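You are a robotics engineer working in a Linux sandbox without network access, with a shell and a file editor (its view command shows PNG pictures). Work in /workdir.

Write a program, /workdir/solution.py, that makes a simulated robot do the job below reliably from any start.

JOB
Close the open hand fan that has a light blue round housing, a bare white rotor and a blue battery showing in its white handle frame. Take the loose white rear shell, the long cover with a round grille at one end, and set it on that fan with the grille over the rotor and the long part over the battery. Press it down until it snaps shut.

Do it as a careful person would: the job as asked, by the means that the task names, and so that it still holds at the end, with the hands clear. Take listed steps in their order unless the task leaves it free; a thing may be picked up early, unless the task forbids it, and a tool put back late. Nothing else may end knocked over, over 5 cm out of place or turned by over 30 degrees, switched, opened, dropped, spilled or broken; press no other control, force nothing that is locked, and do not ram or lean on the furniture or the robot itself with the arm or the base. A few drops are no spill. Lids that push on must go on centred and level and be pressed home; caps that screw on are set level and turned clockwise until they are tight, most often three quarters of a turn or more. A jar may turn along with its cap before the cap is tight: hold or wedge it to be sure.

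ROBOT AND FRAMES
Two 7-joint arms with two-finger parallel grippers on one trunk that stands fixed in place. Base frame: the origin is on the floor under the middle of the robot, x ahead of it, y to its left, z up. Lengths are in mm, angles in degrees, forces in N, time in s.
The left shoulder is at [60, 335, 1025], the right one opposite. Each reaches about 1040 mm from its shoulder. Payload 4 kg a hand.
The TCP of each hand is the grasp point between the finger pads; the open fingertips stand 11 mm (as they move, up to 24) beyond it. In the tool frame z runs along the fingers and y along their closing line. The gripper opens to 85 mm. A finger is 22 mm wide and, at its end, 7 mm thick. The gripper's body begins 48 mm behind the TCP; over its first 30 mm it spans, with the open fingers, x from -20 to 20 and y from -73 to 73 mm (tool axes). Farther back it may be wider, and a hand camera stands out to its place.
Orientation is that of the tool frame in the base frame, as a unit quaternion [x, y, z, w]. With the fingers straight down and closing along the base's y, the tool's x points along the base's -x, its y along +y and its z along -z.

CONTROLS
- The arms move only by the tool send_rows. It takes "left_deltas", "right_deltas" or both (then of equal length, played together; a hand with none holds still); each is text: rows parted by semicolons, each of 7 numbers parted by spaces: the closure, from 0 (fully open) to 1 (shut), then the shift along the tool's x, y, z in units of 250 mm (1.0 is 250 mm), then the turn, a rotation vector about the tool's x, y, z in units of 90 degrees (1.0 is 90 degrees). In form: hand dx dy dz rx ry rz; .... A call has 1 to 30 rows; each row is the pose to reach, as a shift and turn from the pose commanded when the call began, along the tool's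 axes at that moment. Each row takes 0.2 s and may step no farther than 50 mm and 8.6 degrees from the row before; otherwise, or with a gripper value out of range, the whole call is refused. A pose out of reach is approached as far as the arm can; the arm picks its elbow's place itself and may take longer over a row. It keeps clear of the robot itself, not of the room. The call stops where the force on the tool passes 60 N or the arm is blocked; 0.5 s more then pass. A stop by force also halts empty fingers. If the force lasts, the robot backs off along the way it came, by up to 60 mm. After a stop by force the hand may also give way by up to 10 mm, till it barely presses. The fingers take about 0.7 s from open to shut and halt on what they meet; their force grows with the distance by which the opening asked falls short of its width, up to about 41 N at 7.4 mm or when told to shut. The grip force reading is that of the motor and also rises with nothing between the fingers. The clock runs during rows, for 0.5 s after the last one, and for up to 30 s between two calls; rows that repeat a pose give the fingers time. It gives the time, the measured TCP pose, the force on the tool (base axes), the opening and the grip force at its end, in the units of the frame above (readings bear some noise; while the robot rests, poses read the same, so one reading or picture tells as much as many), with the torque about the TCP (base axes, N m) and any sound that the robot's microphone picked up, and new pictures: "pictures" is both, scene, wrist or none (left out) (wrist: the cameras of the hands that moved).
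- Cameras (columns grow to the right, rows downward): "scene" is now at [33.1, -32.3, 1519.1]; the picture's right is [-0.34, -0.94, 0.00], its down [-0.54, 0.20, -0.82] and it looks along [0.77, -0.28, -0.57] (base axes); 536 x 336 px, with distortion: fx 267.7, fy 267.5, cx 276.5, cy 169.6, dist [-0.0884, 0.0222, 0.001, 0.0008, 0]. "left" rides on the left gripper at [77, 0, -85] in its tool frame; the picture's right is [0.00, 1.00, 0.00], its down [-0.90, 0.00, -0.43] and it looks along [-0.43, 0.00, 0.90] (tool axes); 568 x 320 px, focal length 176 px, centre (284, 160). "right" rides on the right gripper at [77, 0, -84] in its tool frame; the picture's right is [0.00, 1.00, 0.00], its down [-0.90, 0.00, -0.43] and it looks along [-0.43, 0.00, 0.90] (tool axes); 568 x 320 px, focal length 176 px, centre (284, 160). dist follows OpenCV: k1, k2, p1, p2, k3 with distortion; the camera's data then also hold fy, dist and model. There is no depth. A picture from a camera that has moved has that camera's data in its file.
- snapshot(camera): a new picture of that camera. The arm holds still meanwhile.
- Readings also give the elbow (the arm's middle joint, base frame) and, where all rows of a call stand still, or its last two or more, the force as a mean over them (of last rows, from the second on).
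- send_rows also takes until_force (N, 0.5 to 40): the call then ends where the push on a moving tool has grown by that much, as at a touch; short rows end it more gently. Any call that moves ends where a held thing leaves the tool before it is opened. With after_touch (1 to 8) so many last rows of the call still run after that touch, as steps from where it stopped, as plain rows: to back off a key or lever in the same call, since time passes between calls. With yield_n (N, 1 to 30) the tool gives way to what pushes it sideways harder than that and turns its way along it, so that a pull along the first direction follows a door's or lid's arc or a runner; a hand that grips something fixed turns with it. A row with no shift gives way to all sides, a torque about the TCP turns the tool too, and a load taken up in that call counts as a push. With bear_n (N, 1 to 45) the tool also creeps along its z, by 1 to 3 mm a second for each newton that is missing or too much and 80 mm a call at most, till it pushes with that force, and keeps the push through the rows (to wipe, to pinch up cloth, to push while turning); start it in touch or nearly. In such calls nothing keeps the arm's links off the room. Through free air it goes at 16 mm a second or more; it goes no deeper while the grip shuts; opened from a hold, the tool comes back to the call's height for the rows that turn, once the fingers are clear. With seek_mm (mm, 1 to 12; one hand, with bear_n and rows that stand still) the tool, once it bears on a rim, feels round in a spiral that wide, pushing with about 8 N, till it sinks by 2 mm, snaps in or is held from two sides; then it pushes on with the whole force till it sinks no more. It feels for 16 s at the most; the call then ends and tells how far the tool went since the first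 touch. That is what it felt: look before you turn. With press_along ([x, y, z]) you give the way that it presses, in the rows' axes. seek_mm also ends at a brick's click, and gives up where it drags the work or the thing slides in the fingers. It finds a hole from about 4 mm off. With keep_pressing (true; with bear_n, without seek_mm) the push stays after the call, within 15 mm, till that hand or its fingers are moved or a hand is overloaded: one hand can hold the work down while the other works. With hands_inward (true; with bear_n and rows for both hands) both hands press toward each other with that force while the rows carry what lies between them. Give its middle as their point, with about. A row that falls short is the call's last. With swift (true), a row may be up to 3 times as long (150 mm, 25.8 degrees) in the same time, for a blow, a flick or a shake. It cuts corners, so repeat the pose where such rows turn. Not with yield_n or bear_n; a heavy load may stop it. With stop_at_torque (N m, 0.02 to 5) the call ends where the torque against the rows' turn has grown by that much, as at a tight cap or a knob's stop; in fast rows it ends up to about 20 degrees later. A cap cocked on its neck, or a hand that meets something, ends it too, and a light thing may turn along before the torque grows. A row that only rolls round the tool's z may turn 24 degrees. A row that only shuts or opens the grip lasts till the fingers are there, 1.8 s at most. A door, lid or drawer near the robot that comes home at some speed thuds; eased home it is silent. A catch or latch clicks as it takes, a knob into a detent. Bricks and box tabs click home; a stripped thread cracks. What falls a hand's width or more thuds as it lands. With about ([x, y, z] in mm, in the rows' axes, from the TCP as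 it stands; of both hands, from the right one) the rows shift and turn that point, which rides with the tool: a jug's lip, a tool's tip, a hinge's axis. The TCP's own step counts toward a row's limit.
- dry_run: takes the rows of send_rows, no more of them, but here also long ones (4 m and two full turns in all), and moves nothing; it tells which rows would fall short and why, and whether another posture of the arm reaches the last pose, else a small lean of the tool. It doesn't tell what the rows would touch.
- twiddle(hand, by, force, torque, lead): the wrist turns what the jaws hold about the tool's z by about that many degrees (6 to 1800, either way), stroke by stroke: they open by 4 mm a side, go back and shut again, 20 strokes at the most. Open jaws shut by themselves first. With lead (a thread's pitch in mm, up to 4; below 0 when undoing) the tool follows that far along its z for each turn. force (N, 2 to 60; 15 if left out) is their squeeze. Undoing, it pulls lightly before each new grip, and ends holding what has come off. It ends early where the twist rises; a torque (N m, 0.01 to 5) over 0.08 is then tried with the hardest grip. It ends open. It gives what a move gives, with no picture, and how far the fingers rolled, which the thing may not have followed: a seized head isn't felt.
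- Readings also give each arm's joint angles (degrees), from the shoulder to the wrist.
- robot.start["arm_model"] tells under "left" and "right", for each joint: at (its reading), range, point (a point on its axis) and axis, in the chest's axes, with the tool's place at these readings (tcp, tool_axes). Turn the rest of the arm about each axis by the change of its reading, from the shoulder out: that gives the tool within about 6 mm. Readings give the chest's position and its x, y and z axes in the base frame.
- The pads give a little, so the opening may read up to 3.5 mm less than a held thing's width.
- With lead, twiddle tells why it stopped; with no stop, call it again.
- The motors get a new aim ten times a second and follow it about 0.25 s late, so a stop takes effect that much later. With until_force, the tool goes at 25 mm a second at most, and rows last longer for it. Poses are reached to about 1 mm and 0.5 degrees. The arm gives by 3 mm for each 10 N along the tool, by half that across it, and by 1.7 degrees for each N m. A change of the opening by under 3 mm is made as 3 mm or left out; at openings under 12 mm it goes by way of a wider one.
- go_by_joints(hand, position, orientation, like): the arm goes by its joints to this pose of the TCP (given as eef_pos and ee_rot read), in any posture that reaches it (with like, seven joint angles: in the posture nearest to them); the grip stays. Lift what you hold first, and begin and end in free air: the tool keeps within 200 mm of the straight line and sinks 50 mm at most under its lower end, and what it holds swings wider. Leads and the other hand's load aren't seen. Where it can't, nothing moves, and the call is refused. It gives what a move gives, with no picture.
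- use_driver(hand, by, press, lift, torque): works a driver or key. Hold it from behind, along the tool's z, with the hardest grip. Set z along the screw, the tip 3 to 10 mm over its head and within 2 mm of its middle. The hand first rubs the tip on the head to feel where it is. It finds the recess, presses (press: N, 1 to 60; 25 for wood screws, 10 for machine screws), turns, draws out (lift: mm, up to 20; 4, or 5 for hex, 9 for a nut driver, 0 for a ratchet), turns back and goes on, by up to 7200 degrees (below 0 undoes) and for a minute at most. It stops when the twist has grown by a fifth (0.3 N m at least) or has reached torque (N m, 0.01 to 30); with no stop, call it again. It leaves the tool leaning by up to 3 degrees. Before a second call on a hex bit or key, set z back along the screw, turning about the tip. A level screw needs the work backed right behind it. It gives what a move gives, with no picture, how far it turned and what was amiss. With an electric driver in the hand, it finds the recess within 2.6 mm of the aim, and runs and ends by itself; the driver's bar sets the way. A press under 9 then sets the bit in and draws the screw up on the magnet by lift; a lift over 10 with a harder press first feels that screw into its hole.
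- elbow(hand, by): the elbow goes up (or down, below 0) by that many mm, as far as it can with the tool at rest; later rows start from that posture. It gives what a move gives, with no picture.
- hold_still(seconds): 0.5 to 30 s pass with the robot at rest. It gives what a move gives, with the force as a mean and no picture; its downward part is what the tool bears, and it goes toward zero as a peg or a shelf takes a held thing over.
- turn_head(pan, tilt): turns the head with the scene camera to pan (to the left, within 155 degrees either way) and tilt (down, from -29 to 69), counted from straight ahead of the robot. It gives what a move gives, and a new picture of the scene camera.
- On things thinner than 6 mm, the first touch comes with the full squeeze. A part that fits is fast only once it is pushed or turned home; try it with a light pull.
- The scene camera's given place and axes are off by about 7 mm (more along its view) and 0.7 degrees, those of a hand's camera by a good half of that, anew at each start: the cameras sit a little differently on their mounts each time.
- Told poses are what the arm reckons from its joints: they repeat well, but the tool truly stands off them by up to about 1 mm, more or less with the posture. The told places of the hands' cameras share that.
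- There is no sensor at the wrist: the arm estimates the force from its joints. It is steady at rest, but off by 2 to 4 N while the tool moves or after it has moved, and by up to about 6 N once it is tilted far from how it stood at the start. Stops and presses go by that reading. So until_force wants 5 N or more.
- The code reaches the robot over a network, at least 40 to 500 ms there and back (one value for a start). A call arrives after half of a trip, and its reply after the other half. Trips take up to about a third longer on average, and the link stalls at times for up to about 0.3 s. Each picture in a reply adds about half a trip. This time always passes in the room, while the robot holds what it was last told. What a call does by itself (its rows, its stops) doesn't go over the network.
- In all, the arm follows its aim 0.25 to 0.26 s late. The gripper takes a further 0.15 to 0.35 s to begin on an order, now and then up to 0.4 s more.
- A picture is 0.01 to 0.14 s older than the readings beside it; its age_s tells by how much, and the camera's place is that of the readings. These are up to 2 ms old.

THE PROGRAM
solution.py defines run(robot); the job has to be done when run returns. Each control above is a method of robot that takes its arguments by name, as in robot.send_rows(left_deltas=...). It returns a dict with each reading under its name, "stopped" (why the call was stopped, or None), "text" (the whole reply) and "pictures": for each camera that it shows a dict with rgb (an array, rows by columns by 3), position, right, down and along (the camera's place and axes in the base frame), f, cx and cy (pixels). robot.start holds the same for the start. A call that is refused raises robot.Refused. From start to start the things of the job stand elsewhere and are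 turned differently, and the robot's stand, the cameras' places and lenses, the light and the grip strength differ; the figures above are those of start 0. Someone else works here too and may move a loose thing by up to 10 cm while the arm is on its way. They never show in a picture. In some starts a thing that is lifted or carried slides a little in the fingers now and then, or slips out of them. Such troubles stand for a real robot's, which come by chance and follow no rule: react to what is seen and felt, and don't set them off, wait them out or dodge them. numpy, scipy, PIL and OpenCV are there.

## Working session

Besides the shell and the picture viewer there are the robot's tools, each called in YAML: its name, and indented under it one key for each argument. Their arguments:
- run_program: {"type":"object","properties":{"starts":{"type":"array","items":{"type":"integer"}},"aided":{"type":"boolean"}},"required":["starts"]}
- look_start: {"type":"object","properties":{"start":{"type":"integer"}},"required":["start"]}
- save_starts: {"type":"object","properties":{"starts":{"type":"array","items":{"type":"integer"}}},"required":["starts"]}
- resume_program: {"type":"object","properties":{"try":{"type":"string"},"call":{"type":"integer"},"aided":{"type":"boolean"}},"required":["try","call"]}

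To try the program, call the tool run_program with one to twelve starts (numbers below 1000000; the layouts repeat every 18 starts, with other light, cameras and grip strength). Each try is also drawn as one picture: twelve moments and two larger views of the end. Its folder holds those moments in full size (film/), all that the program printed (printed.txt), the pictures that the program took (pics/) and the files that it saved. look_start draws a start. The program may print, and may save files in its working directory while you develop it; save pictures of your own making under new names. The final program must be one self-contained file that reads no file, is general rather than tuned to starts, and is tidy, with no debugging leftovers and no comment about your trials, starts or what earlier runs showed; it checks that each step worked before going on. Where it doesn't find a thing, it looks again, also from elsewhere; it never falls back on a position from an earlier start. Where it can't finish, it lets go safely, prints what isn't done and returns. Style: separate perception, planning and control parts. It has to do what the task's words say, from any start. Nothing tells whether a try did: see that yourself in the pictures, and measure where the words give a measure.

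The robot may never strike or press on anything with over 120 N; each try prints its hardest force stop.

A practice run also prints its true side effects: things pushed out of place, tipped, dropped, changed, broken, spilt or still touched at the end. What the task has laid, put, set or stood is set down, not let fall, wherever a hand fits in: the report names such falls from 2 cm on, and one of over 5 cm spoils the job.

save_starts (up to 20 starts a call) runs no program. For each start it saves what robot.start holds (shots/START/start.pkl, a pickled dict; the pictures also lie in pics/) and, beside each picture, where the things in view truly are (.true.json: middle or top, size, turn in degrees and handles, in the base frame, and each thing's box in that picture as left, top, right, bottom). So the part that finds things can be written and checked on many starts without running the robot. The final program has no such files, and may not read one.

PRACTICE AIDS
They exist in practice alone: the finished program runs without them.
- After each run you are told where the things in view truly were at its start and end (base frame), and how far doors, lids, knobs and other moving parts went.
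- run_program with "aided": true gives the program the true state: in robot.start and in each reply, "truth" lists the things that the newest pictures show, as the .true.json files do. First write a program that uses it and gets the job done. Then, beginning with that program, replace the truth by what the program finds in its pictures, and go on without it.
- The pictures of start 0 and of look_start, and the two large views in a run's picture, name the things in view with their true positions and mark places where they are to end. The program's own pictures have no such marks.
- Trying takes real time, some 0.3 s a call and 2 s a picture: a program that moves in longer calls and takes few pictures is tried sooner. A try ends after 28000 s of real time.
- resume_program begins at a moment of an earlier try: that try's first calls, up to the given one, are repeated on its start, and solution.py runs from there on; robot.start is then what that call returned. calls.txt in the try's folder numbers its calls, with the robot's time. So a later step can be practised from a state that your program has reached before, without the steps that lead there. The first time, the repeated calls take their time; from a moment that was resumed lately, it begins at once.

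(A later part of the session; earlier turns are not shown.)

run_program:
  starts: [124,125,126,127,128,129,130,131,132,133,134,135]

```text
start 124: the program ran to its end; ended at 74 s after 49 calls; force stops 0; side effects: none; picture: runs/039_start124/film.png
truly, at the start (base frame, mm): handle frame middle [786.0, -72.0, 781.0], turned -88.0 degrees; rear shell middle [733.0, 120.0, 779.0], turned -90.0 degrees; packed fan box middle [724.0, -255.0, 799.0], turned -90.0 degrees; driver lever middle [831.0, 303.0, 802.0], turned to -0.0 degrees (shut 0.0, open 7.0); electric screwdriver middle [822.0, 300.0, 778.0], turned -71.0 degrees; battery cell middle [751.0, -73.0, 777.0], turned -88.0 degrees; box lid middle [724.0, -411.0, 881.0], turned to 100.0 degrees (shut 0.0, open 170.0)
truly, at the end (base frame, mm): handle frame middle [790.0, -70.0, 781.0], turned -88.0 degrees; rear shell middle [790.0, -70.0, 793.0], turned -88.0 degrees; fan rotor middle [840.0, -69.0, 796.0], turned to 0.1 degrees (shut 0.0, open 360.0); battery cell middle [756.0, -71.0, 777.0], turned -88.0 degrees; open hand fan middle [843.0, -69.0, 776.0], turned -88.0 degrees; packed fan box middle [724.0, -255.0, 799.0], turned -90.0 degrees; charger switch middle [969.0, -112.0, 787.0], turned to -0.0 degrees (shut 0.0, open 20.0); rubber stamp middle [884.0, -235.0, 798.0], turned -90.0 degrees; cell charger middle [995.0, -90.0, 780.0], turned -90.0 degrees; cell charger cord middle [1066.0, -50.0, 769.0]; second left small parts cabinet drawer middle [1075.0, -234.0, 935.0], slid to 0.0 (shut 0.0, open 125.0); empty fan box middle [724.0, -365.0, 799.0], turned -90.0 degrees; top left small parts cabinet drawer middle [1075.0, -234.0, 1008.0], slid to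 0.0 (shut 0.0, open 125.0); third left small parts cabinet drawer middle [1075.0, -234.0, 862.0], slid to 0.0 (shut 0.0, open 125.0); cell charger plug middle [1112.0, -10.0, 830.0], turned -90.0 degrees; box lid middle [724.0, -411.0, 881.0], turned to 100.0 degrees (shut 0.0, open 170.0)
truly, parts that move: driver lever turns from 0 (shut) to 7 (open) degrees: -0 at the start, -0 to -0 on the way, -0 at the end; box lid turns from 0 (shut) to 170 (open) degrees: 100 at the start, 100 to 100 on the way, 100 at the end; fan rotor turns from 0 (shut) to 360 (open) degrees: 0 at the start, -0.1 to 0.1 on the way, 0.1 at the end; charger switch turns from 0 (shut) to 20 (open) degrees: -0 at the start, -0 to -0 on the way, -0 at the end; top left small parts cabinet drawer slides from 0 (shut) to 125 (open) mm: 0 at the start, 0 to 0 on the way, 0 at the end; second left small parts cabinet drawer slides from 0 (shut) to 125 (open) mm: 0 at the start, 0 to 0 on the way, 0 at the end; third left small parts cabinet drawer slides from 0 (shut) to 125 (open) mm: 0 at the start, 0 to 0 on the way, 0 at the end; bottom left small parts cabinet drawer slides from 0 (shut) to 125 (open) mm: 0 at the start, 0 to 0 on the way, 0 at the end
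The shell has snapped shut on the fan.

start 125: the program ran to its end; ended at 90 s after 48 calls; force stops 0; side effects: none; picture: runs/039_start125/film.png
truly, at the start (base frame, mm): handle frame middle [786.0, -72.0, 781.0], turned -88.0 degrees; packed fan box middle [724.0, -255.0, 799.0], turned -90.0 degrees; box lid middle [724.0, -411.0, 881.0], turned to 100.0 degrees (shut 0.0, open 170.0); rear shell middle [733.0, 120.0, 779.0], turned -90.0 degrees; battery cell middle [751.0, -73.0, 777.0], turned -88.0 degrees; empty fan box middle [724.0, -365.0, 799.0], turned -90.0 degrees; driver lever middle [831.0, 303.0, 802.0], turned to -0.0 degrees (shut 0.0, open 7.0); electric screwdriver middle [822.0, 300.0, 778.0], turned -71.0 degrees; fan rotor middle [836.0, -70.0, 796.0], turned to 0.0 degrees (shut 0.0, open 360.0); open hand fan middle [838.0, -70.0, 776.0], turned -88.0 degrees; rubber stamp middle [884.0, -235.0, 798.0], turned -90.0 degrees
truly, at the end (base frame, mm): handle frame middle [789.0, -72.0, 781.0], turned -88.0 degrees; rear shell middle [789.0, -72.0, 793.0], turned -88.0 degrees; fan rotor middle [839.0, -70.0, 796.0], turned to 0.1 degrees (shut 0.0, open 360.0); battery cell middle [754.0, -73.0, 777.0], turned -88.0 degrees; open hand fan middle [841.0, -70.0, 776.0], turned -88.0 degrees; packed fan box middle [724.0, -255.0, 799.0], turned -90.0 degrees; charger switch middle [969.0, -112.0, 787.0], turned to -0.0 degrees (shut 0.0, open 20.0); rubber stamp middle [884.0, -235.0, 798.0], turned -90.0 degrees; cell charger middle [995.0, -90.0, 780.0], turned -90.0 degrees; cell charger cord middle [1066.0, -50.0, 769.0]; second left small parts cabinet drawer middle [1075.0, -235.0, 935.0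], slid to 0.0 (shut 0.0, open 125.0); empty fan box middle [724.0, -365.0, 799.0], turned -90.0 degrees; top left small parts cabinet drawer middle [1075.0, -235.0, 1008.0], slid to 0.0 (shut 0.0, open 125.0); third left small parts cabinet drawer middle [1075.0, -235.0, 862.0], slid to 0.0 (shut 0.0, open 125.0); cell charger plug middle [1112.0, -10.0, 830.0], turned -90.0 degrees; box lid middle [724.0, -411.0, 881.0], turned to 100.0 degrees (shut 0.0, open 170.0)
truly, parts that move: box lid turns from 0 (shut) to 170 (open) degrees: 100 at the start, 100 to 100 on the way, 100 at the end; driver lever turns from 0 (shut) to 7 (open) degrees: -0 at the start, -0 to -0 on the way, -0 at the end; fan rotor turns from 0 (shut) to 360 (open) degrees: 0 at the start, 0 to 0.1 on the way, 0.1 at the end; charger switch turns from 0 (shut) to 20 (open) degrees: -0 at the start, -0 to -0 on the way, -0 at the end; top left small parts cabinet drawer slides from 0 (shut) to 125 (open) mm: 0 at the start, 0 to 0 on the way, 0 at the end; second left small parts cabinet drawer slides from 0 (shut) to 125 (open) mm: 0 at the start, 0 to 0 on the way, 0 at the end; third left small parts cabinet drawer slides from 0 (shut) to 125 (open) mm: 0 at the start, 0 to 0 on the way, 0 at the end; bottom left small parts cabinet drawer slides from 0 (shut) to 125 (open) mm: 0 at the start, 0 to 0 on the way, 0 at the end
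The shell has snapped shut on the fan.

start 126: the program ran to its end; ended at 85 s after 49 calls; force stops 0; side effects: none; picture: runs/039_start126/film.png
truly, at the start (base frame, mm): handle frame middle [786.0, -122.0, 781.0], turned -88.0 degrees; rear shell middle [733.0, 70.0, 779.0], turned -90.0 degrees; driver lever middle [831.0, 253.0, 802.0], turned to -0.0 degrees (shut 0.0, open 7.0); electric screwdriver middle [822.0, 250.0, 778.0], turned -71.0 degrees; battery cell middle [751.0, -123.0, 777.0], turned -88.0 degrees; packed fan box middle [813.0, -305.0, 799.0], turned -90.0 degrees; box lid middle [813.0, -461.0, 881.0], turned to 100.0 degrees (shut 0.0, open 170.0)
truly, at the end (base frame, mm): handle frame middle [789.0, -121.0, 781.0], turned -88.0 degrees; rear shell middle [789.0, -121.0, 793.0], turned -88.0 degrees; fan rotor middle [839.0, -119.0, 796.0], turned to 0.6 degrees (shut 0.0, open 360.0); battery cell middle [755.0, -122.0, 777.0], turned -88.0 degrees; open hand fan middle [842.0, -119.0, 776.0], turned -88.0 degrees; packed fan box middle [813.0, -305.0, 799.0], turned -90.0 degrees; charger switch middle [969.0, -162.0, 787.0], turned to -0.0 degrees (shut 0.0, open 20.0); cell charger middle [995.0, -140.0, 780.0], turned -90.0 degrees; rubber stamp middle [973.0, -285.0, 798.0], turned -90.0 degrees; cell charger cord middle [1066.0, -100.0, 769.0]; second left small parts cabinet drawer middle [1075.0, -285.0, 935.0], slid to 0.0 (shut 0.0, open 125.0); empty fan box middle [813.0, -415.0, 799.0], turned -90.0 degrees; top left small parts cabinet drawer middle [1075.0, -285.0, 1008.0], slid to 0.0 (shut 0.0, open 125.0); third left small parts cabinet drawer middle [1075.0, -285.0, 862.0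], slid to 0.0 (shut 0.0, open 125.0); cell charger plug middle [1112.0, -60.0, 830.0], turned -90.0 degrees; box lid middle [813.0, -461.0, 881.0], turned to 100.0 degrees (shut 0.0, open 170.0)
truly, parts that move: driver lever turns from 0 (shut) to 7 (open) degrees: -0 at the start, -0 to -0 on the way, -0 at the end; box lid turns from 0 (shut) to 170 (open) degrees: 100 at the start, 100 to 100 on the way, 100 at the end; fan rotor turns from 0 (shut) to 360 (open) degrees: 0 at the start, 0 to 0.6 on the way, 0.6 at the end; charger switch turns from 0 (shut) to 20 (open) degrees: -0 at the start, -0 to -0 on the way, -0 at the end; top left small parts cabinet drawer slides from 0 (shut) to 125 (open) mm: 0 at the start, 0 to 0 on the way, 0 at the end; second left small parts cabinet drawer slides from 0 (shut) to 125 (open) mm: 0 at the start, 0 to 0 on the way, 0 at the end; third left small parts cabinet drawer slides from 0 (shut) to 125 (open) mm: 0 at the start, 0 to 0 on the way, 0 at the end; bottom left small parts cabinet drawer slides from 0 (shut) to 125 (open) mm: 0 at the start, 0 to 0 on the way, 0 at the end
The shell has snapped shut on the fan.

start 127: the program ran to its end; ended at 81 s after 48 calls; force stops 0; side effects: none; picture: runs/039_start127/film.png
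truly, at the start (base frame, mm): handle frame middle [786.0, -72.0, 781.0], turned -88.0 degrees; box lid middle [775.0, -364.0, 881.0], turned to 100.0 degrees (shut 0.0, open 170.0); packed fan box middle [775.0, -208.0, 799.0], turned -90.0 degrees; battery cell middle [751.0, -73.0, 777.0], turned -88.0 degrees; empty fan box middle [775.0, -318.0, 799.0], turned -90.0 degrees; rear shell middle [733.0, 120.0, 779.0], turned -90.0 degrees; driver lever middle [831.0, 303.0, 802.0], turned to -0.0 degrees (shut 0.0, open 7.0); fan rotor middle [836.0, -70.0, 796.0], turned to 0.0 degrees (shut 0.0, open 360.0); electric screwdriver middle [822.0, 300.0, 778.0], turned -71.0 degrees; open hand fan middle [838.0, -70.0, 776.0], turned -88.0 degrees
truly, at the end (base frame, mm): handle frame middle [789.0, -71.0, 781.0], turned -89.0 degrees; rear shell middle [789.0, -71.0, 793.0], turned -88.0 degrees; fan rotor middle [839.0, -69.0, 796.0], turned to 1.0 degrees (shut 0.0, open 360.0); battery cell middle [755.0, -72.0, 777.0], turned -89.0 degrees; open hand fan middle [842.0, -69.0, 776.0], turned -89.0 degrees; packed fan box middle [775.0, -208.0, 799.0], turned -90.0 degrees; charger switch middle [969.0, -112.0, 787.0], turned to -0.0 degrees (shut 0.0, open 20.0); rubber stamp middle [935.0, -188.0, 798.0], turned -90.0 degrees; cell charger middle [995.0, -90.0, 780.0], turned -90.0 degrees; empty fan box middle [775.0, -318.0, 799.0], turned -90.0 degrees; box lid middle [775.0, -364.0, 881.0], turned to 100.0 degrees (shut 0.0, open 170.0); cell charger cord middle [1066.0, -50.0, 769.0]; second left small parts cabinet drawer middle [1075.0, -235.0, 935.0], slid to 0.0 (shut 0.0, open 125.0); top left small parts cabinet drawer middle [1075.0, -235.0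, 1008.0], slid to 0.0 (shut 0.0, open 125.0); third left small parts cabinet drawer middle [1075.0, -235.0, 862.0], slid to 0.0 (shut 0.0, open 125.0); cell charger plug middle [1112.0, -10.0, 830.0], turned -90.0 degrees
truly, parts that move: box lid turns from 0 (shut) to 170 (open) degrees: 100 at the start, 100 to 100 on the way, 100 at the end; driver lever turns from 0 (shut) to 7 (open) degrees: -0 at the start, -0 to -0 on the way, -0 at the end; fan rotor turns from 0 (shut) to 360 (open) degrees: 0 at the start, 0 to 1.1 on the way, 1 at the end; charger switch turns from 0 (shut) to 20 (open) degrees: -0 at the start, -0 to -0 on the way, -0 at the end; top left small parts cabinet drawer slides from 0 (shut) to 125 (open) mm: 0 at the start, 0 to 0 on the way, 0 at the end; second left small parts cabinet drawer slides from 0 (shut) to 125 (open) mm: 0 at the start, 0 to 0 on the way, 0 at the end; third left small parts cabinet drawer slides from 0 (shut) to 125 (open) mm: 0 at the start, 0 to 0 on the way, 0 at the end; fan button slides from 0 (shut) to 1 (open) mm: -0 at the start, -0 to -0 on the way, -0 at the end
The shell has snapped shut on the fan.

start 128: the program ran to its end; ended at 81 s after 48 calls; force stops 0; side effects: none; picture: runs/039_start128/film.png
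truly, at the start (base frame, mm): handle frame middle [786.0, -72.0, 781.0], turned -88.0 degrees; packed fan box middle [810.0, -255.0, 799.0], turned -90.0 degrees; battery cell middle [751.0, -73.0, 777.0], turned -88.0 degrees; box lid middle [810.0, -411.0, 881.0], turned to 100.0 degrees (shut 0.0, open 170.0); empty fan box middle [810.0, -365.0, 799.0], turned -90.0 degrees; rear shell middle [733.0, 120.0, 779.0], turned -90.0 degrees; fan rotor middle [836.0, -70.0, 796.0], turned to 0.0 degrees (shut 0.0, open 360.0)
truly, at the end (base frame, mm): handle frame middle [788.0, -71.0, 781.0], turned -89.0 degrees; rear shell middle [788.0, -71.0, 793.0], turned -89.0 degrees; fan rotor middle [838.0, -70.0, 796.0], turned to 0.2 degrees (shut 0.0, open 360.0); battery cell middle [753.0, -72.0, 777.0], turned -89.0 degrees; open hand fan middle [841.0, -70.0, 776.0], turned -89.0 degrees; packed fan box middle [810.0, -255.0, 799.0], turned -90.0 degrees; charger switch middle [969.0, -112.0, 787.0], turned to -0.0 degrees (shut 0.0, open 20.0); cell charger middle [995.0, -90.0, 780.0], turned -90.0 degrees; rubber stamp middle [970.0, -235.0, 798.0], turned -90.0 degrees; empty fan box middle [810.0, -365.0, 799.0], turned -90.0 degrees; cell charger cord middle [1066.0, -50.0, 769.0]; second left small parts cabinet drawer middle [1075.0, -235.0, 935.0], slid to 0.0 (shut 0.0, open 125.0); top left small parts cabinet drawer middle [1075.0, -235.0, 1008.0], slid to 0.0 (shut 0.0, open 125.0); third left small parts cabinet drawer middle [1075.0, -235.0, 862.0], slid to 0.0 (shut 0.0, open 125.0); cell charger plug middle [1112.0, -10.0, 830.0], turned -90.0 degrees; box lid middle [810.0, -411.0, 881.0], turned to 100.0 degrees (shut 0.0, open 170.0)
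truly, parts that move: box lid turns from 0 (shut) to 170 (open) degrees: 100 at the start, 100 to 100 on the way, 100 at the end; fan rotor turns from 0 (shut) to 360 (open) degrees: 0 at the start, 0 to 0.2 on the way, 0.2 at the end; driver lever turns from 0 (shut) to 7 (open) degrees: -0 at the start, -0 to -0 on the way, -0 at the end; top left small parts cabinet drawer slides from 0 (shut) to 125 (open) mm: 0 at the start, 0 to 0 on the way, 0 at the end; second left small parts cabinet drawer slides from 0 (shut) to 125 (open) mm: 0 at the start, 0 to 0 on the way, 0 at the end; third left small parts cabinet drawer slides from 0 (shut) to 125 (open) mm: 0 at the start, 0 to 0 on the way, 0 at the end; charger switch turns from 0 (shut) to 20 (open) degrees: -0 at the start, -0 to -0 on the way, -0 at the end; bottom left small parts cabinet drawer slides from 0 (shut) to 125 (open) mm: 0 at the start, 0 to 0 on the way, 0 at the end
The shell has snapped shut on the fan.

start 129: the program ran to its end; ended at 103 s after 51 calls; force stops 0; side effects: none; picture: runs/039_start129/film.png
truly, at the start (base frame, mm): handle frame middle [786.0, -22.0, 781.0], turned -88.0 degrees; rear shell middle [733.0, 170.0, 779.0], turned -90.0 degrees; packed fan box middle [746.0, -205.0, 799.0], turned -90.0 degrees; box lid middle [746.0, -361.0, 881.0], turned to 100.0 degrees (shut 0.0, open 170.0); driver lever middle [831.0, 353.0, 802.0], turned to -0.0 degrees (shut 0.0, open 7.0); electric screwdriver middle [822.0, 350.0, 778.0], turned -71.0 degrees; battery cell middle [751.0, -23.0, 777.0], turned -88.0 degrees; empty fan box middle [746.0, -315.0, 799.0], turned -90.0 degrees
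truly, at the end (base frame, mm): handle frame middle [789.0, -21.0, 781.0], turned -89.0 degrees; rear shell middle [789.0, -21.0, 793.0], turned -89.0 degrees; fan rotor middle [839.0, -20.0, 796.0], turned to 1.0 degrees (shut 0.0, open 360.0); battery cell middle [754.0, -22.0, 777.0], turned -89.0 degrees; open hand fan middle [842.0, -20.0, 776.0], turned -89.0 degrees; packed fan box middle [746.0, -205.0, 799.0], turned -90.0 degrees; charger switch middle [969.0, -62.0, 787.0], turned to -0.0 degrees (shut 0.0, open 20.0); rubber stamp middle [906.0, -185.0, 798.0], turned -90.0 degrees; cell charger middle [995.0, -40.0, 780.0], turned -90.0 degrees; empty fan box middle [746.0, -315.0, 799.0], turned -90.0 degrees; cell charger cord middle [1066.0, 0.0, 769.0]; second left small parts cabinet drawer middle [1075.0, -185.0, 935.0], slid to 0.0 (shut 0.0, open 125.0); third left small parts cabinet drawer middle [1075.0, -185.0, 862.0], slid to 0.0 (shut 0.0, open 125.0); cell charger plug middle [1112.0, 40.0, 830.0], turned -90.0 degrees; box lid middle [746.0, -361.0, 881.0], turned to 100.0 degrees (shut 0.0, open 170.0); air speed tester middle [1054.0, 192.0, 778.0], turned -90.0 degrees
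truly, parts that move: box lid turns from 0 (shut) to 170 (open) degrees: 100 at the start, 100 to 100 on the way, 100 at the end; driver lever turns from 0 (shut) to 7 (open) degrees: -0 at the start, -0 to -0 on the way, -0 at the end; fan rotor turns from 0 (shut) to 360 (open) degrees: 0 at the start, 0 to 1 on the way, 1 at the end; charger switch turns from 0 (shut) to 20 (open) degrees: -0 at the start, -0 to -0 on the way, -0 at the end; top left small parts cabinet drawer slides from 0 (shut) to 125 (open) mm: 0 at the start, 0 to 0 on the way, 0 at the end; second left small parts cabinet drawer slides from 0 (shut) to 125 (open) mm: 0 at the start, 0 to 0 on the way, 0 at the end; top second small parts cabinet drawer slides from 0 (shut) to 125 (open) mm: 0 at the start, 0 to 0 on the way, 0 at the end; third left small parts cabinet drawer slides from 0 (shut) to 125 (open) mm: 0 at the start, 0 to 0 on the way, 0 at the end
The shell has snapped shut on the fan.

start 130: the program ran to its end; ended at 77 s after 49 calls; force stops 0; side effects: none; picture: runs/039_start130/film.png
truly, at the start (base frame, mm): handle frame middle [786.0, -72.0, 781.0], turned -88.0 degrees; driver lever middle [831.0, 303.0, 802.0], turned to -0.0 degrees (shut 0.0, open 7.0); electric screwdriver middle [822.0, 300.0, 778.0], turned -71.0 degrees; rear shell middle [733.0, 120.0, 779.0], turned -90.0 degrees; battery cell middle [751.0, -73.0, 777.0], turned -88.0 degrees; packed fan box middle [796.0, -255.0, 799.0], turned -90.0 degrees; box lid middle [796.0, -411.0, 881.0], turned to 100.0 degrees (shut 0.0, open 170.0); fan rotor middle [836.0, -70.0, 796.0], turned to 0.0 degrees (shut 0.0, open 360.0); empty fan box middle [796.0, -365.0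, 799.0], turned -90.0 degrees; open hand fan middle [838.0, -70.0, 776.0], turned -88.0 degrees; square hanging loop middle [755.0, 634.0, 761.0], turned -156.0 degrees
truly, at the end (base frame, mm): handle frame middle [788.0, -70.0, 781.0], turned -88.0 degrees; rear shell middle [788.0, -70.0, 793.0], turned -88.0 degrees; fan rotor middle [838.0, -69.0, 796.0], turned to -0.1 degrees (shut 0.0, open 360.0); battery cell middle [753.0, -72.0, 777.0], turned -88.0 degrees; open hand fan middle [840.0, -68.0, 776.0], turned -88.0 degrees; packed fan box middle [796.0, -255.0, 799.0], turned -90.0 degrees; charger switch middle [969.0, -112.0, 787.0], turned to -0.0 degrees (shut 0.0, open 20.0); cell charger middle [995.0, -90.0, 780.0], turned -90.0 degrees; rubber stamp middle [956.0, -235.0, 798.0], turned -90.0 degrees; cell charger cord middle [1066.0, -50.0, 769.0]; empty fan box middle [796.0, -365.0, 799.0], turned -90.0 degrees; second left small parts cabinet drawer middle [1075.0, -235.0, 935.0], slid to 0.0 (shut 0.0, open 125.0); top left small parts cabinet drawer middle [1075.0, -235.0, 1008.0], slid to 0.0 (shut 0.0, open 125.0); third left small parts cabinet drawer middle [1075.0, -235.0, 862.0], slid to 0.0 (shut 0.0, open 125.0); cell charger plug middle [1112.0, -10.0, 830.0], turned -90.0 degrees; box lid middle [796.0, -411.0, 881.0], turned to 100.0 degrees (shut 0.0, open 170.0)
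truly, parts that move: driver lever turns from 0 (shut) to 7 (open) degrees: -0 at the start, -0 to -0 on the way, -0 at the end; box lid turns from 0 (shut) to 170 (open) degrees: 100 at the start, 100 to 100 on the way, 100 at the end; fan rotor turns from 0 (shut) to 360 (open) degrees: 0 at the start, -0.1 to 0 on the way, -0.1 at the end; charger switch turns from 0 (shut) to 20 (open) degrees: -0 at the start, -0 to -0 on the way, -0 at the end; top left small parts cabinet drawer slides from 0 (shut) to 125 (open) mm: 0 at the start, 0 to 0 on the way, 0 at the end; second left small parts cabinet drawer slides from 0 (shut) to 125 (open) mm: 0 at the start, 0 to 0 on the way, 0 at the end; third left small parts cabinet drawer slides from 0 (shut) to 125 (open) mm: 0 at the start, 0 to 0 on the way, 0 at the end; bottom left small parts cabinet drawer slides from 0 (shut) to 125 (open) mm: 0 at the start, 0 to 0 on the way, 0 at the end
The shell has snapped shut on the fan.

start 131: the program ran to its end; ended at 94 s after 50 calls; force stops 0; side effects: none; picture: runs/039_start131/film.png
truly, at the start (base frame, mm): handle frame middle [786.0, -72.0, 781.0], turned -88.0 degrees; box lid middle [775.0, -365.0, 881.0], turned to 100.0 degrees (shut 0.0, open 170.0); packed fan box middle [775.0, -209.0, 799.0], turned -90.0 degrees; battery cell middle [751.0, -73.0, 777.0], turned -88.0 degrees; rear shell middle [733.0, 120.0, 779.0], turned -90.0 degrees; empty fan box middle [775.0, -319.0, 799.0], turned -90.0 degrees; driver lever middle [831.0, 303.0, 802.0], turned to -0.0 degrees (shut 0.0, open 7.0); electric screwdriver middle [822.0, 300.0, 778.0], turned -71.0 degrees; fan rotor middle [836.0, -70.0, 796.0], turned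 to 0.0 degrees (shut 0.0, open 360.0); open hand fan middle [838.0, -70.0, 776.0], turned -88.0 degrees
truly, at the end (base frame, mm): handle frame middle [791.0, -71.0, 781.0], turned -88.0 degrees; rear shell middle [791.0, -71.0, 793.0], turned -88.0 degrees; fan rotor middle [841.0, -69.0, 796.0], turned to 0.7 degrees (shut 0.0, open 360.0); battery cell middle [757.0, -72.0, 777.0], turned -88.0 degrees; open hand fan middle [844.0, -69.0, 776.0], turned -88.0 degrees; packed fan box middle [775.0, -209.0, 799.0], turned -90.0 degrees; charger switch middle [969.0, -112.0, 787.0], turned to -0.0 degrees (shut 0.0, open 20.0); rubber stamp middle [935.0, -189.0, 798.0], turned -90.0 degrees; cell charger middle [995.0, -90.0, 780.0], turned -90.0 degrees; empty fan box middle [775.0, -319.0, 799.0], turned -90.0 degrees; box lid middle [775.0, -365.0, 881.0], turned to 100.0 degrees (shut 0.0, open 170.0); cell charger cord middle [1066.0, -50.0, 769.0]; second left small parts cabinet drawer middle [1075.0, -235.0, 935.0], slid to 0.0 (shut 0.0, open 125.0); top left small parts cabinet drawer middle [1075.0, -235.0, 1008.0], slid to 0.0 (shut 0.0, open 125.0); third left small parts cabinet drawer middle [1075.0, -235.0, 862.0], slid to 0.0 (shut 0.0, open 125.0); cell charger plug middle [1112.0, -10.0, 830.0], turned -90.0 degrees
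truly, parts that move: box lid turns from 0 (shut) to 170 (open) degrees: 100 at the start, 100 to 100 on the way, 100 at the end; driver lever turns from 0 (shut) to 7 (open) degrees: -0 at the start, -0 to -0 on the way, -0 at the end; fan rotor turns from 0 (shut) to 360 (open) degrees: 0 at the start, 0 to 0.7 on the way, 0.7 at the end; charger switch turns from 0 (shut) to 20 (open) degrees: -0 at the start, -0 to -0 on the way, -0 at the end; top left small parts cabinet drawer slides from 0 (shut) to 125 (open) mm: 0 at the start, 0 to 0 on the way, 0 at the end; second left small parts cabinet drawer slides from 0 (shut) to 125 (open) mm: 0 at the start, 0 to 0 on the way, 0 at the end; third left small parts cabinet drawer slides from 0 (shut) to 125 (open) mm: 0 at the start, 0 to 0 on the way, 0 at the end; fan button slides from 0 (shut) to 1 (open) mm: -0 at the start, -0 to -0 on the way, -0 at the end
The shell has snapped shut on the fan.

start 132: the program ran to its end; ended at 80 s after 48 calls; force stops 0; side effects: none; picture: runs/039_start132/film.png
truly, at the start (base frame, mm): handle frame middle [786.0, -72.0, 781.0], turned -88.0 degrees; driver lever middle [831.0, 303.0, 802.0], turned to -0.0 degrees (shut 0.0, open 7.0); rear shell middle [733.0, 120.0, 779.0], turned -90.0 degrees; electric screwdriver middle [822.0, 300.0, 778.0], turned -71.0 degrees; battery cell middle [751.0, -73.0, 777.0], turned -88.0 degrees
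truly, at the end (base frame, mm): handle frame middle [789.0, -72.0, 781.0], turned -89.0 degrees; rear shell middle [789.0, -72.0, 793.0], turned -89.0 degrees; fan rotor middle [839.0, -70.0, 796.0], turned to -0.1 degrees (shut 0.0, open 360.0); battery cell middle [754.0, -72.0, 777.0], turned -89.0 degrees; open hand fan middle [841.0, -70.0, 776.0], turned -89.0 degrees; packed fan box middle [815.0, -255.0, 799.0], turned -90.0 degrees; charger switch middle [969.0, -112.0, 787.0], turned to -0.0 degrees (shut 0.0, open 20.0); cell charger middle [995.0, -90.0, 780.0], turned -90.0 degrees; rubber stamp middle [975.0, -235.0, 798.0], turned -90.0 degrees; empty fan box middle [815.0, -365.0, 799.0], turned -90.0 degrees; cell charger cord middle [1066.0, -50.0, 769.0]; second left small parts cabinet drawer middle [1075.0, -235.0, 935.0], slid to 0.0 (shut 0.0, open 125.0); top left small parts cabinet drawer middle [1075.0, -235.0, 1008.0], slid to 0.0 (shut 0.0, open 125.0); third left small parts cabinet drawer middle [1075.0, -235.0, 862.0], slid to 0.0 (shut 0.0, open 125.0); cell charger plug middle [1112.0, -10.0, 830.0], turned -90.0 degrees; box lid middle [815.0, -411.0, 881.0], turned to 100.0 degrees (shut 0.0, open 170.0)
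truly, parts that move: driver lever turns from 0 (shut) to 7 (open) degrees: -0 at the start, -0 to -0 on the way, -0 at the end; fan rotor turns from 0 (shut) to 360 (open) degrees: 0 at the start, -0.1 to 0 on the way, -0.1 at the end; box lid turns from 0 (shut) to 170 (open) degrees: 100 at the start, 100 to 100 on the way, 100 at the end; top second small parts cabinet drawer slides from 0 (shut) to 125 (open) mm: 0 at the start, 0 to 0 on the way, 0 at the end; third left small parts cabinet drawer slides from 0 (shut) to 125 (open) mm: 0 at the start, 0 to 0 on the way, 0 at the end; charger switch turns from 0 (shut) to 20 (open) degrees: -0 at the start, -0 to -0 on the way, -0 at the end; second left small parts cabinet drawer slides from 0 (shut) to 125 (open) mm: 0 at the start, 0 to 0 on the way, 0 at the end; bottom left small parts cabinet drawer slides from 0 (shut) to 125 (open) mm: 0 at the start, 0 to 0 on the way, 0 at the end
The shell has snapped shut on the fan.

start 133: the program ran to its end; ended at 85 s after 50 calls; force stops 0; side effects: none; picture: runs/039_start133/film.png
truly, at the start (base frame, mm): handle frame middle [786.0, -22.0, 781.0], turned -88.0 degrees; rear shell middle [733.0, 170.0, 779.0], turned -90.0 degrees; driver lever middle [831.0, 353.0, 802.0], turned to -0.0 degrees (shut 0.0, open 7.0); box lid middle [775.0, -313.0, 881.0], turned to 100.0 degrees (shut 0.0, open 170.0); electric screwdriver middle [822.0, 350.0, 778.0], turned -71.0 degrees; battery cell middle [751.0, -23.0, 777.0], turned -88.0 degrees; packed fan box middle [775.0, -157.0, 799.0], turned -90.0 degrees
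truly, at the end (base frame, mm): handle frame middle [790.0, -23.0, 781.0], turned -88.0 degrees; rear shell middle [790.0, -23.0, 793.0], turned -88.0 degrees; open hand fan middle [843.0, -21.0, 776.0], turned -88.0 degrees; packed fan box middle [775.0, -157.0, 799.0], turned -90.0 degrees; rubber stamp middle [935.0, -137.0, 798.0], turned -90.0 degrees; charger switch middle [969.0, -62.0, 787.0], turned to -0.0 degrees (shut 0.0, open 20.0); cell charger middle [995.0, -40.0, 780.0], turned -90.0 degrees; empty fan box middle [775.0, -267.0, 799.0], turned -90.0 degrees; box lid middle [775.0, -313.0, 881.0], turned to 100.0 degrees (shut 0.0, open 170.0); cell charger cord middle [1066.0, 0.0, 769.0]; second left small parts cabinet drawer middle [1075.0, -185.0, 935.0], slid to 0.0 (shut 0.0, open 125.0); top left small parts cabinet drawer middle [1075.0, -185.0, 1008.0], slid to 0.0 (shut 0.0, open 125.0); third left small parts cabinet drawer middle [1075.0, -185.0, 862.0], slid to 0.0 (shut 0.0, open 125.0); cell charger plug middle [1112.0, 40.0, 830.0], turned -90.0 degrees; bottom left small parts cabinet drawer middle [1075.0, -185.0, 789.0], slid to 0.0 (shut 0.0, open 125.0); air speed tester middle [1054.0, 192.0, 778.0], turned -90.0 degrees
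truly, parts that move: driver lever turns from 0 (shut) to 7 (open) degrees: -0 at the start, -0 to -0 on the way, -0 at the end; box lid turns from 0 (shut) to 170 (open) degrees: 100 at the start, 100 to 100 on the way, 100 at the end; fan rotor turns from 0 (shut) to 360 (open) degrees: 0 at the start, 0 to 0.2 on the way, 0.2 at the end; top left small parts cabinet drawer slides from 0 (shut) to 125 (open) mm: 0 at the start, 0 to 0 on the way, 0 at the end; second left small parts cabinet drawer slides from 0 (shut) to 125 (open) mm: 0 at the start, 0 to 0 on the way, 0 at the end; top second small parts cabinet drawer slides from 0 (shut) to 125 (open) mm: 0 at the start, 0 to 0 on the way, 0 at the end; charger switch turns from 0 (shut) to 20 (open) degrees: -0 at the start, -0 to -0 on the way, -0 at the end; third left small parts cabinet drawer slides from 0 (shut) to 125 (open) mm: 0 at the start, 0 to 0 on the way, 0 at the end
The shell has snapped shut on the fan.

start 134: the program ran to its end; ended at 75 s after 49 calls; force stops 0; side effects: none; picture: runs/039_start134/film.png
truly, at the start (base frame, mm): handle frame middle [786.0, -72.0, 781.0], turned -88.0 degrees; rear shell middle [733.0, 120.0, 779.0], turned -90.0 degrees; driver lever middle [831.0, 303.0, 802.0], turned to -0.0 degrees (shut 0.0, open 7.0); electric screwdriver middle [822.0, 300.0, 778.0], turned -71.0 degrees
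truly, at the end (base frame, mm): handle frame middle [790.0, -71.0, 781.0], turned -87.0 degrees; rear shell middle [790.0, -71.0, 793.0], turned -87.0 degrees; fan rotor middle [840.0, -69.0, 796.0], turned to -0.1 degrees (shut 0.0, open 360.0); battery cell middle [756.0, -73.0, 777.0], turned -87.0 degrees; open hand fan middle [843.0, -69.0, 776.0], turned -87.0 degrees; packed fan box middle [775.0, -217.0, 799.0], turned -90.0 degrees; charger switch middle [969.0, -112.0, 787.0], turned to -0.0 degrees (shut 0.0, open 20.0); rubber stamp middle [935.0, -197.0, 798.0], turned -90.0 degrees; cell charger middle [995.0, -90.0, 780.0], turned -90.0 degrees; empty fan box middle [775.0, -327.0, 799.0], turned -90.0 degrees; box lid middle [775.0, -373.0, 881.0], turned to 100.0 degrees (shut 0.0, open 170.0); cell charger cord middle [1066.0, -50.0, 769.0]; second left small parts cabinet drawer middle [1075.0, -234.0, 935.0], slid to 0.0 (shut 0.0, open 125.0); top left small parts cabinet drawer middle [1075.0, -234.0, 1008.0], slid to 0.0 (shut 0.0, open 125.0); third left small parts cabinet drawer middle [1075.0, -234.0, 862.0], slid to 0.0 (shut 0.0, open 125.0); cell charger plug middle [1112.0, -10.0, 830.0], turned -90.0 degrees
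truly, parts that move: driver lever turns from 0 (shut) to 7 (open) degrees: -0 at the start, -0 to -0 on the way, -0 at the end; fan rotor turns from 0 (shut) to 360 (open) degrees: 0 at the start, -0.1 to 0 on the way, -0.1 at the end; box lid turns from 0 (shut) to 170 (open) degrees: 100 at the start, 100 to 100 on the way, 100 at the end; top left small parts cabinet drawer slides from 0 (shut) to 125 (open) mm: 0 at the start, 0 to 0 on the way, 0 at the end; second left small parts cabinet drawer slides from 0 (shut) to 125 (open) mm: 0 at the start, 0 to 0 on the way, 0 at the end; third left small parts cabinet drawer slides from 0 (shut) to 125 (open) mm: 0 at the start, 0 to 0 on the way, 0 at the end; top second small parts cabinet drawer slides from 0 (shut) to 125 (open) mm: 0 at the start, 0 to 0 on the way, 0 at the end; charger switch turns from 0 (shut) to 20 (open) degrees: -0 at the start, -0 to -0 on the way, -0 at the end
The shell has snapped shut on the fan.

start 135: the program ran to its end; ended at 110 s after 60 calls; force stops 0; side effects: none; picture: runs/039_start135/film.png
truly, at the start (base frame, mm): handle frame middle [786.0, -22.0, 781.0], turned -88.0 degrees; rear shell middle [733.0, 170.0, 779.0], turned -90.0 degrees; driver lever middle [831.0, 353.0, 802.0], turned to -0.0 degrees (shut 0.0, open 7.0); battery cell middle [751.0, -23.0, 777.0], turned -88.0 degrees; electric screwdriver middle [822.0, 350.0, 778.0], turned -71.0 degrees; box lid middle [741.0, -361.0, 881.0], turned to 100.0 degrees (shut 0.0, open 170.0); packed fan box middle [741.0, -205.0, 799.0], turned -90.0 degrees
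truly, at the end (base frame, mm): handle frame middle [790.0, -21.0, 781.0], turned -89.0 degrees; rear shell middle [790.0, -21.0, 793.0], turned -89.0 degrees; open hand fan middle [842.0, -20.0, 776.0], turned -89.0 degrees; packed fan box middle [741.0, -205.0, 799.0], turned -90.0 degrees; charger switch middle [969.0, -62.0, 787.0], turned to -0.0 degrees (shut 0.0, open 20.0); rubber stamp middle [901.0, -185.0, 798.0], turned -90.0 degrees; cell charger middle [995.0, -40.0, 780.0], turned -90.0 degrees; box lid middle [741.0, -361.0, 881.0], turned to 100.0 degrees (shut 0.0, open 170.0); cell charger cord middle [1066.0, 0.0, 769.0]; second left small parts cabinet drawer middle [1075.0, -185.0, 935.0], slid to 0.0 (shut 0.0, open 125.0); empty fan box middle [741.0, -315.0, 799.0], turned -90.0 degrees; top left small parts cabinet drawer middle [1075.0, -185.0, 1008.0], slid to 0.0 (shut 0.0, open 125.0); third left small parts cabinet drawer middle [1075.0, -185.0, 862.0], slid to 0.0 (shut 0.0, open 125.0); cell charger plug middle [1112.0, 40.0, 830.0], turned -90.0 degrees; bottom left small parts cabinet drawer middle [1075.0, -185.0, 789.0], slid to 0.0 (shut 0.0, open 125.0); air speed tester middle [1054.0, 192.0, 778.0], turned -90.0 degrees
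truly, parts that move: driver lever turns from 0 (shut) to 7 (open) degrees: -0 at the start, -0 to -0 on the way, -0 at the end; box lid turns from 0 (shut) to 170 (open) degrees: 100 at the start, 100 to 100 on the way, 100 at the end; fan rotor turns from 0 (shut) to 360 (open) degrees: 0 at the start, -0.7 to 0 on the way, -0.6 at the end; charger switch turns from 0 (shut) to 20 (open) degrees: -0 at the start, -0 to -0 on the way, -0 at the end; top left small parts cabinet drawer slides from 0 (shut) to 125 (open) mm: 0 at the start, 0 to 0 on the way, 0 at the end; second left small parts cabinet drawer slides from 0 (shut) to 125 (open) mm: 0 at the start, 0 to 0 on the way, 0 at the end; third left small parts cabinet drawer slides from 0 (shut) to 125 (open) mm: 0 at the start, 0 to 0 on the way, 0 at the end; direction slide slides from 0 (shut) to 6 (open) mm: 0 at the start, 0 to 0 on the way, 0 at the end
The shell has snapped shut on the fan.
```

View /workdir/runs/039_start135/film.png

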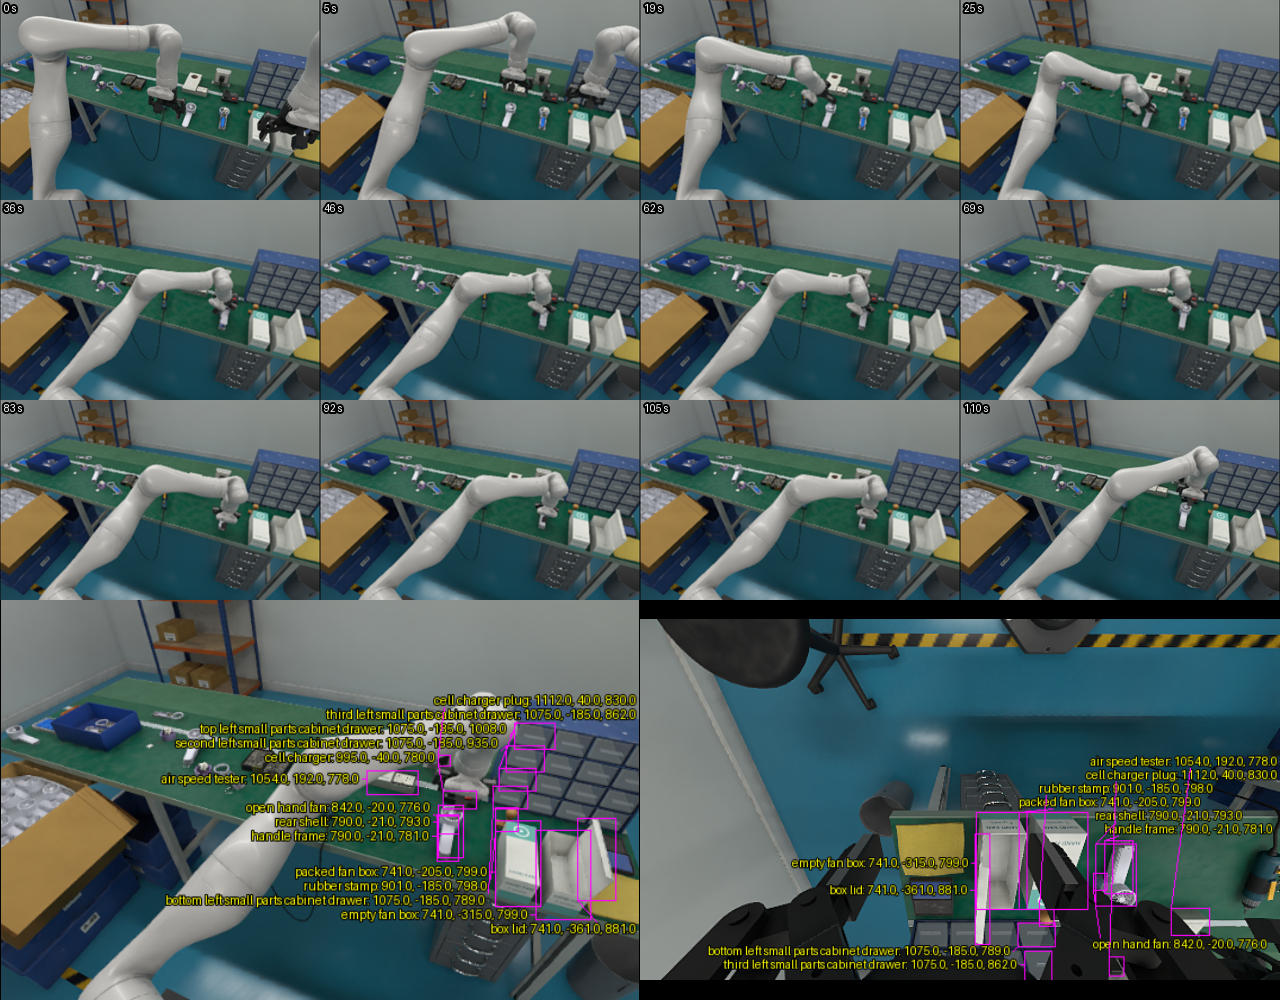

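View /workdir/runs/039_start124/film.png

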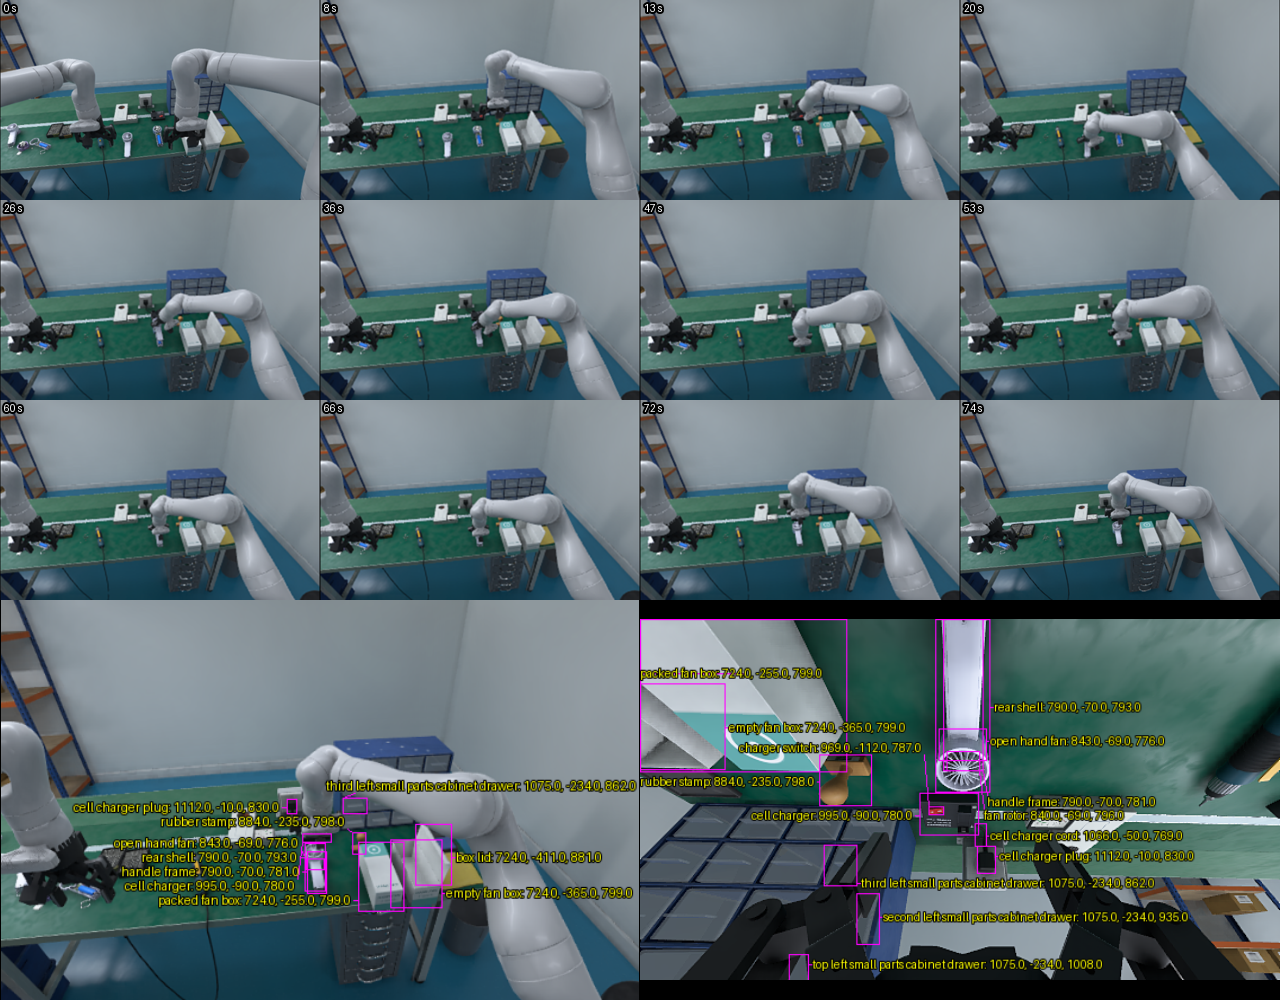

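```bash
cd /workdir && ls runs/039_start135 runs/039_start135/film && cat runs/039_start135/calls.txt | cut -c1-170 && for d in runs/039_start1*; do echo "$d: $(cat $d/printed.txt | tr '\n' '|') snaps=$(grep -ci snap\\b $d/calls.txt)"; done
```

```text
runs/039_start135:
calls.txt
film
film.png
pics
printed.txt
solution.py

runs/039_start135/film:
00_0s.png
01_5s.png
02_19s.png
03_25s.png
04_36s.png
05_46s.png
06_62s.png
07_69s.png
08_83s.png
09_92s.png
10_105s.png
11_110s.png
1 2.3 s send_rows
2 4.3 s send_rows
3 4.7 s snapshot
4 5.3 s snapshot
5 9.6 s send_rows
6 10.0 s dry_run
7 12.3 s send_rows
8 12.6 s snapshot
9 14.6 s send_rows
10 14.9 s snapshot
11 16.9 s send_rows
12 19.4 s send_rows
13 19.8 s snapshot
14 21.6 s send_rows
15 22.0 s snapshot
16 24.9 s send_rows
17 25.3 s snapshot
18 27.6 s send_rows
19 29.8 s send_rows
20 30.2 s snapshot
21 33.6 s send_rows
22 34.0 s snapshot
23 35.6 s send_rows
24 36.0 s snapshot
25 37.9 s send_rows
26 38.2 s snapshot
27 39.9 s send_rows
28 46.1 s send_rows
29 46.5 s snapshot
30 48.7 s send_rows
31 50.0 s send_rows
32 50.3 s snapshot
33 52.0 s send_rows
34 52.4 s snapshot
35 54.4 s send_rows
36 54.8 s snapshot
37 56.4 s send_rows
38 62.5 s send_rows
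39 62.8 s snapshot
40 65.5 s send_rows
41 67.3 s send_rows
42 69.4 s send_rows
43 69.8 s snapshot
44 72.0 s send_rows
45 72.4 s snapshot
46 76.4 s send_rows
47 78.5 s send_rows
48 80.6 s send_rows
49 82.6 s send_rows
50 85.0 s send_rows
51 86.9 s send_rows
52 91.5 s send_rows
53 93.0 s send_rows
54 95.2 s send_rows
55 97.7 s send_rows
56 100.2 s send_rows
57 102.6 s send_rows
58 105.1 s send_rows
59 107.6 s send_rows
60 110.0 s send_rows
runs/039_start124: The shell has snapped shut on the fan.| snaps=0
runs/039_start125: The shell has snapped shut on the fan.| snaps=0
runs/039_start126: The shell has snapped shut on the fan.| snaps=0
runs/039_start127: The shell has snapped shut on the fan.| snaps=0
runs/039_start128: The shell has snapped shut on the fan.| snaps=0
runs/039_start129: The shell has snapped shut on the fan.| snaps=0
runs/039_start130: The shell has snapped shut on the fan.| snaps=0
runs/039_start131: The shell has snapped shut on the fan.| snaps=0
runs/039_start132: The shell has snapped shut on the fan.| snaps=0
runs/039_start133: The shell has snapped shut on the fan.| snaps=0
runs/039_start134: The shell has snapped shut on the fan.| snaps=0
runs/039_start135: The shell has snapped shut on the fan.| snaps=0
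```

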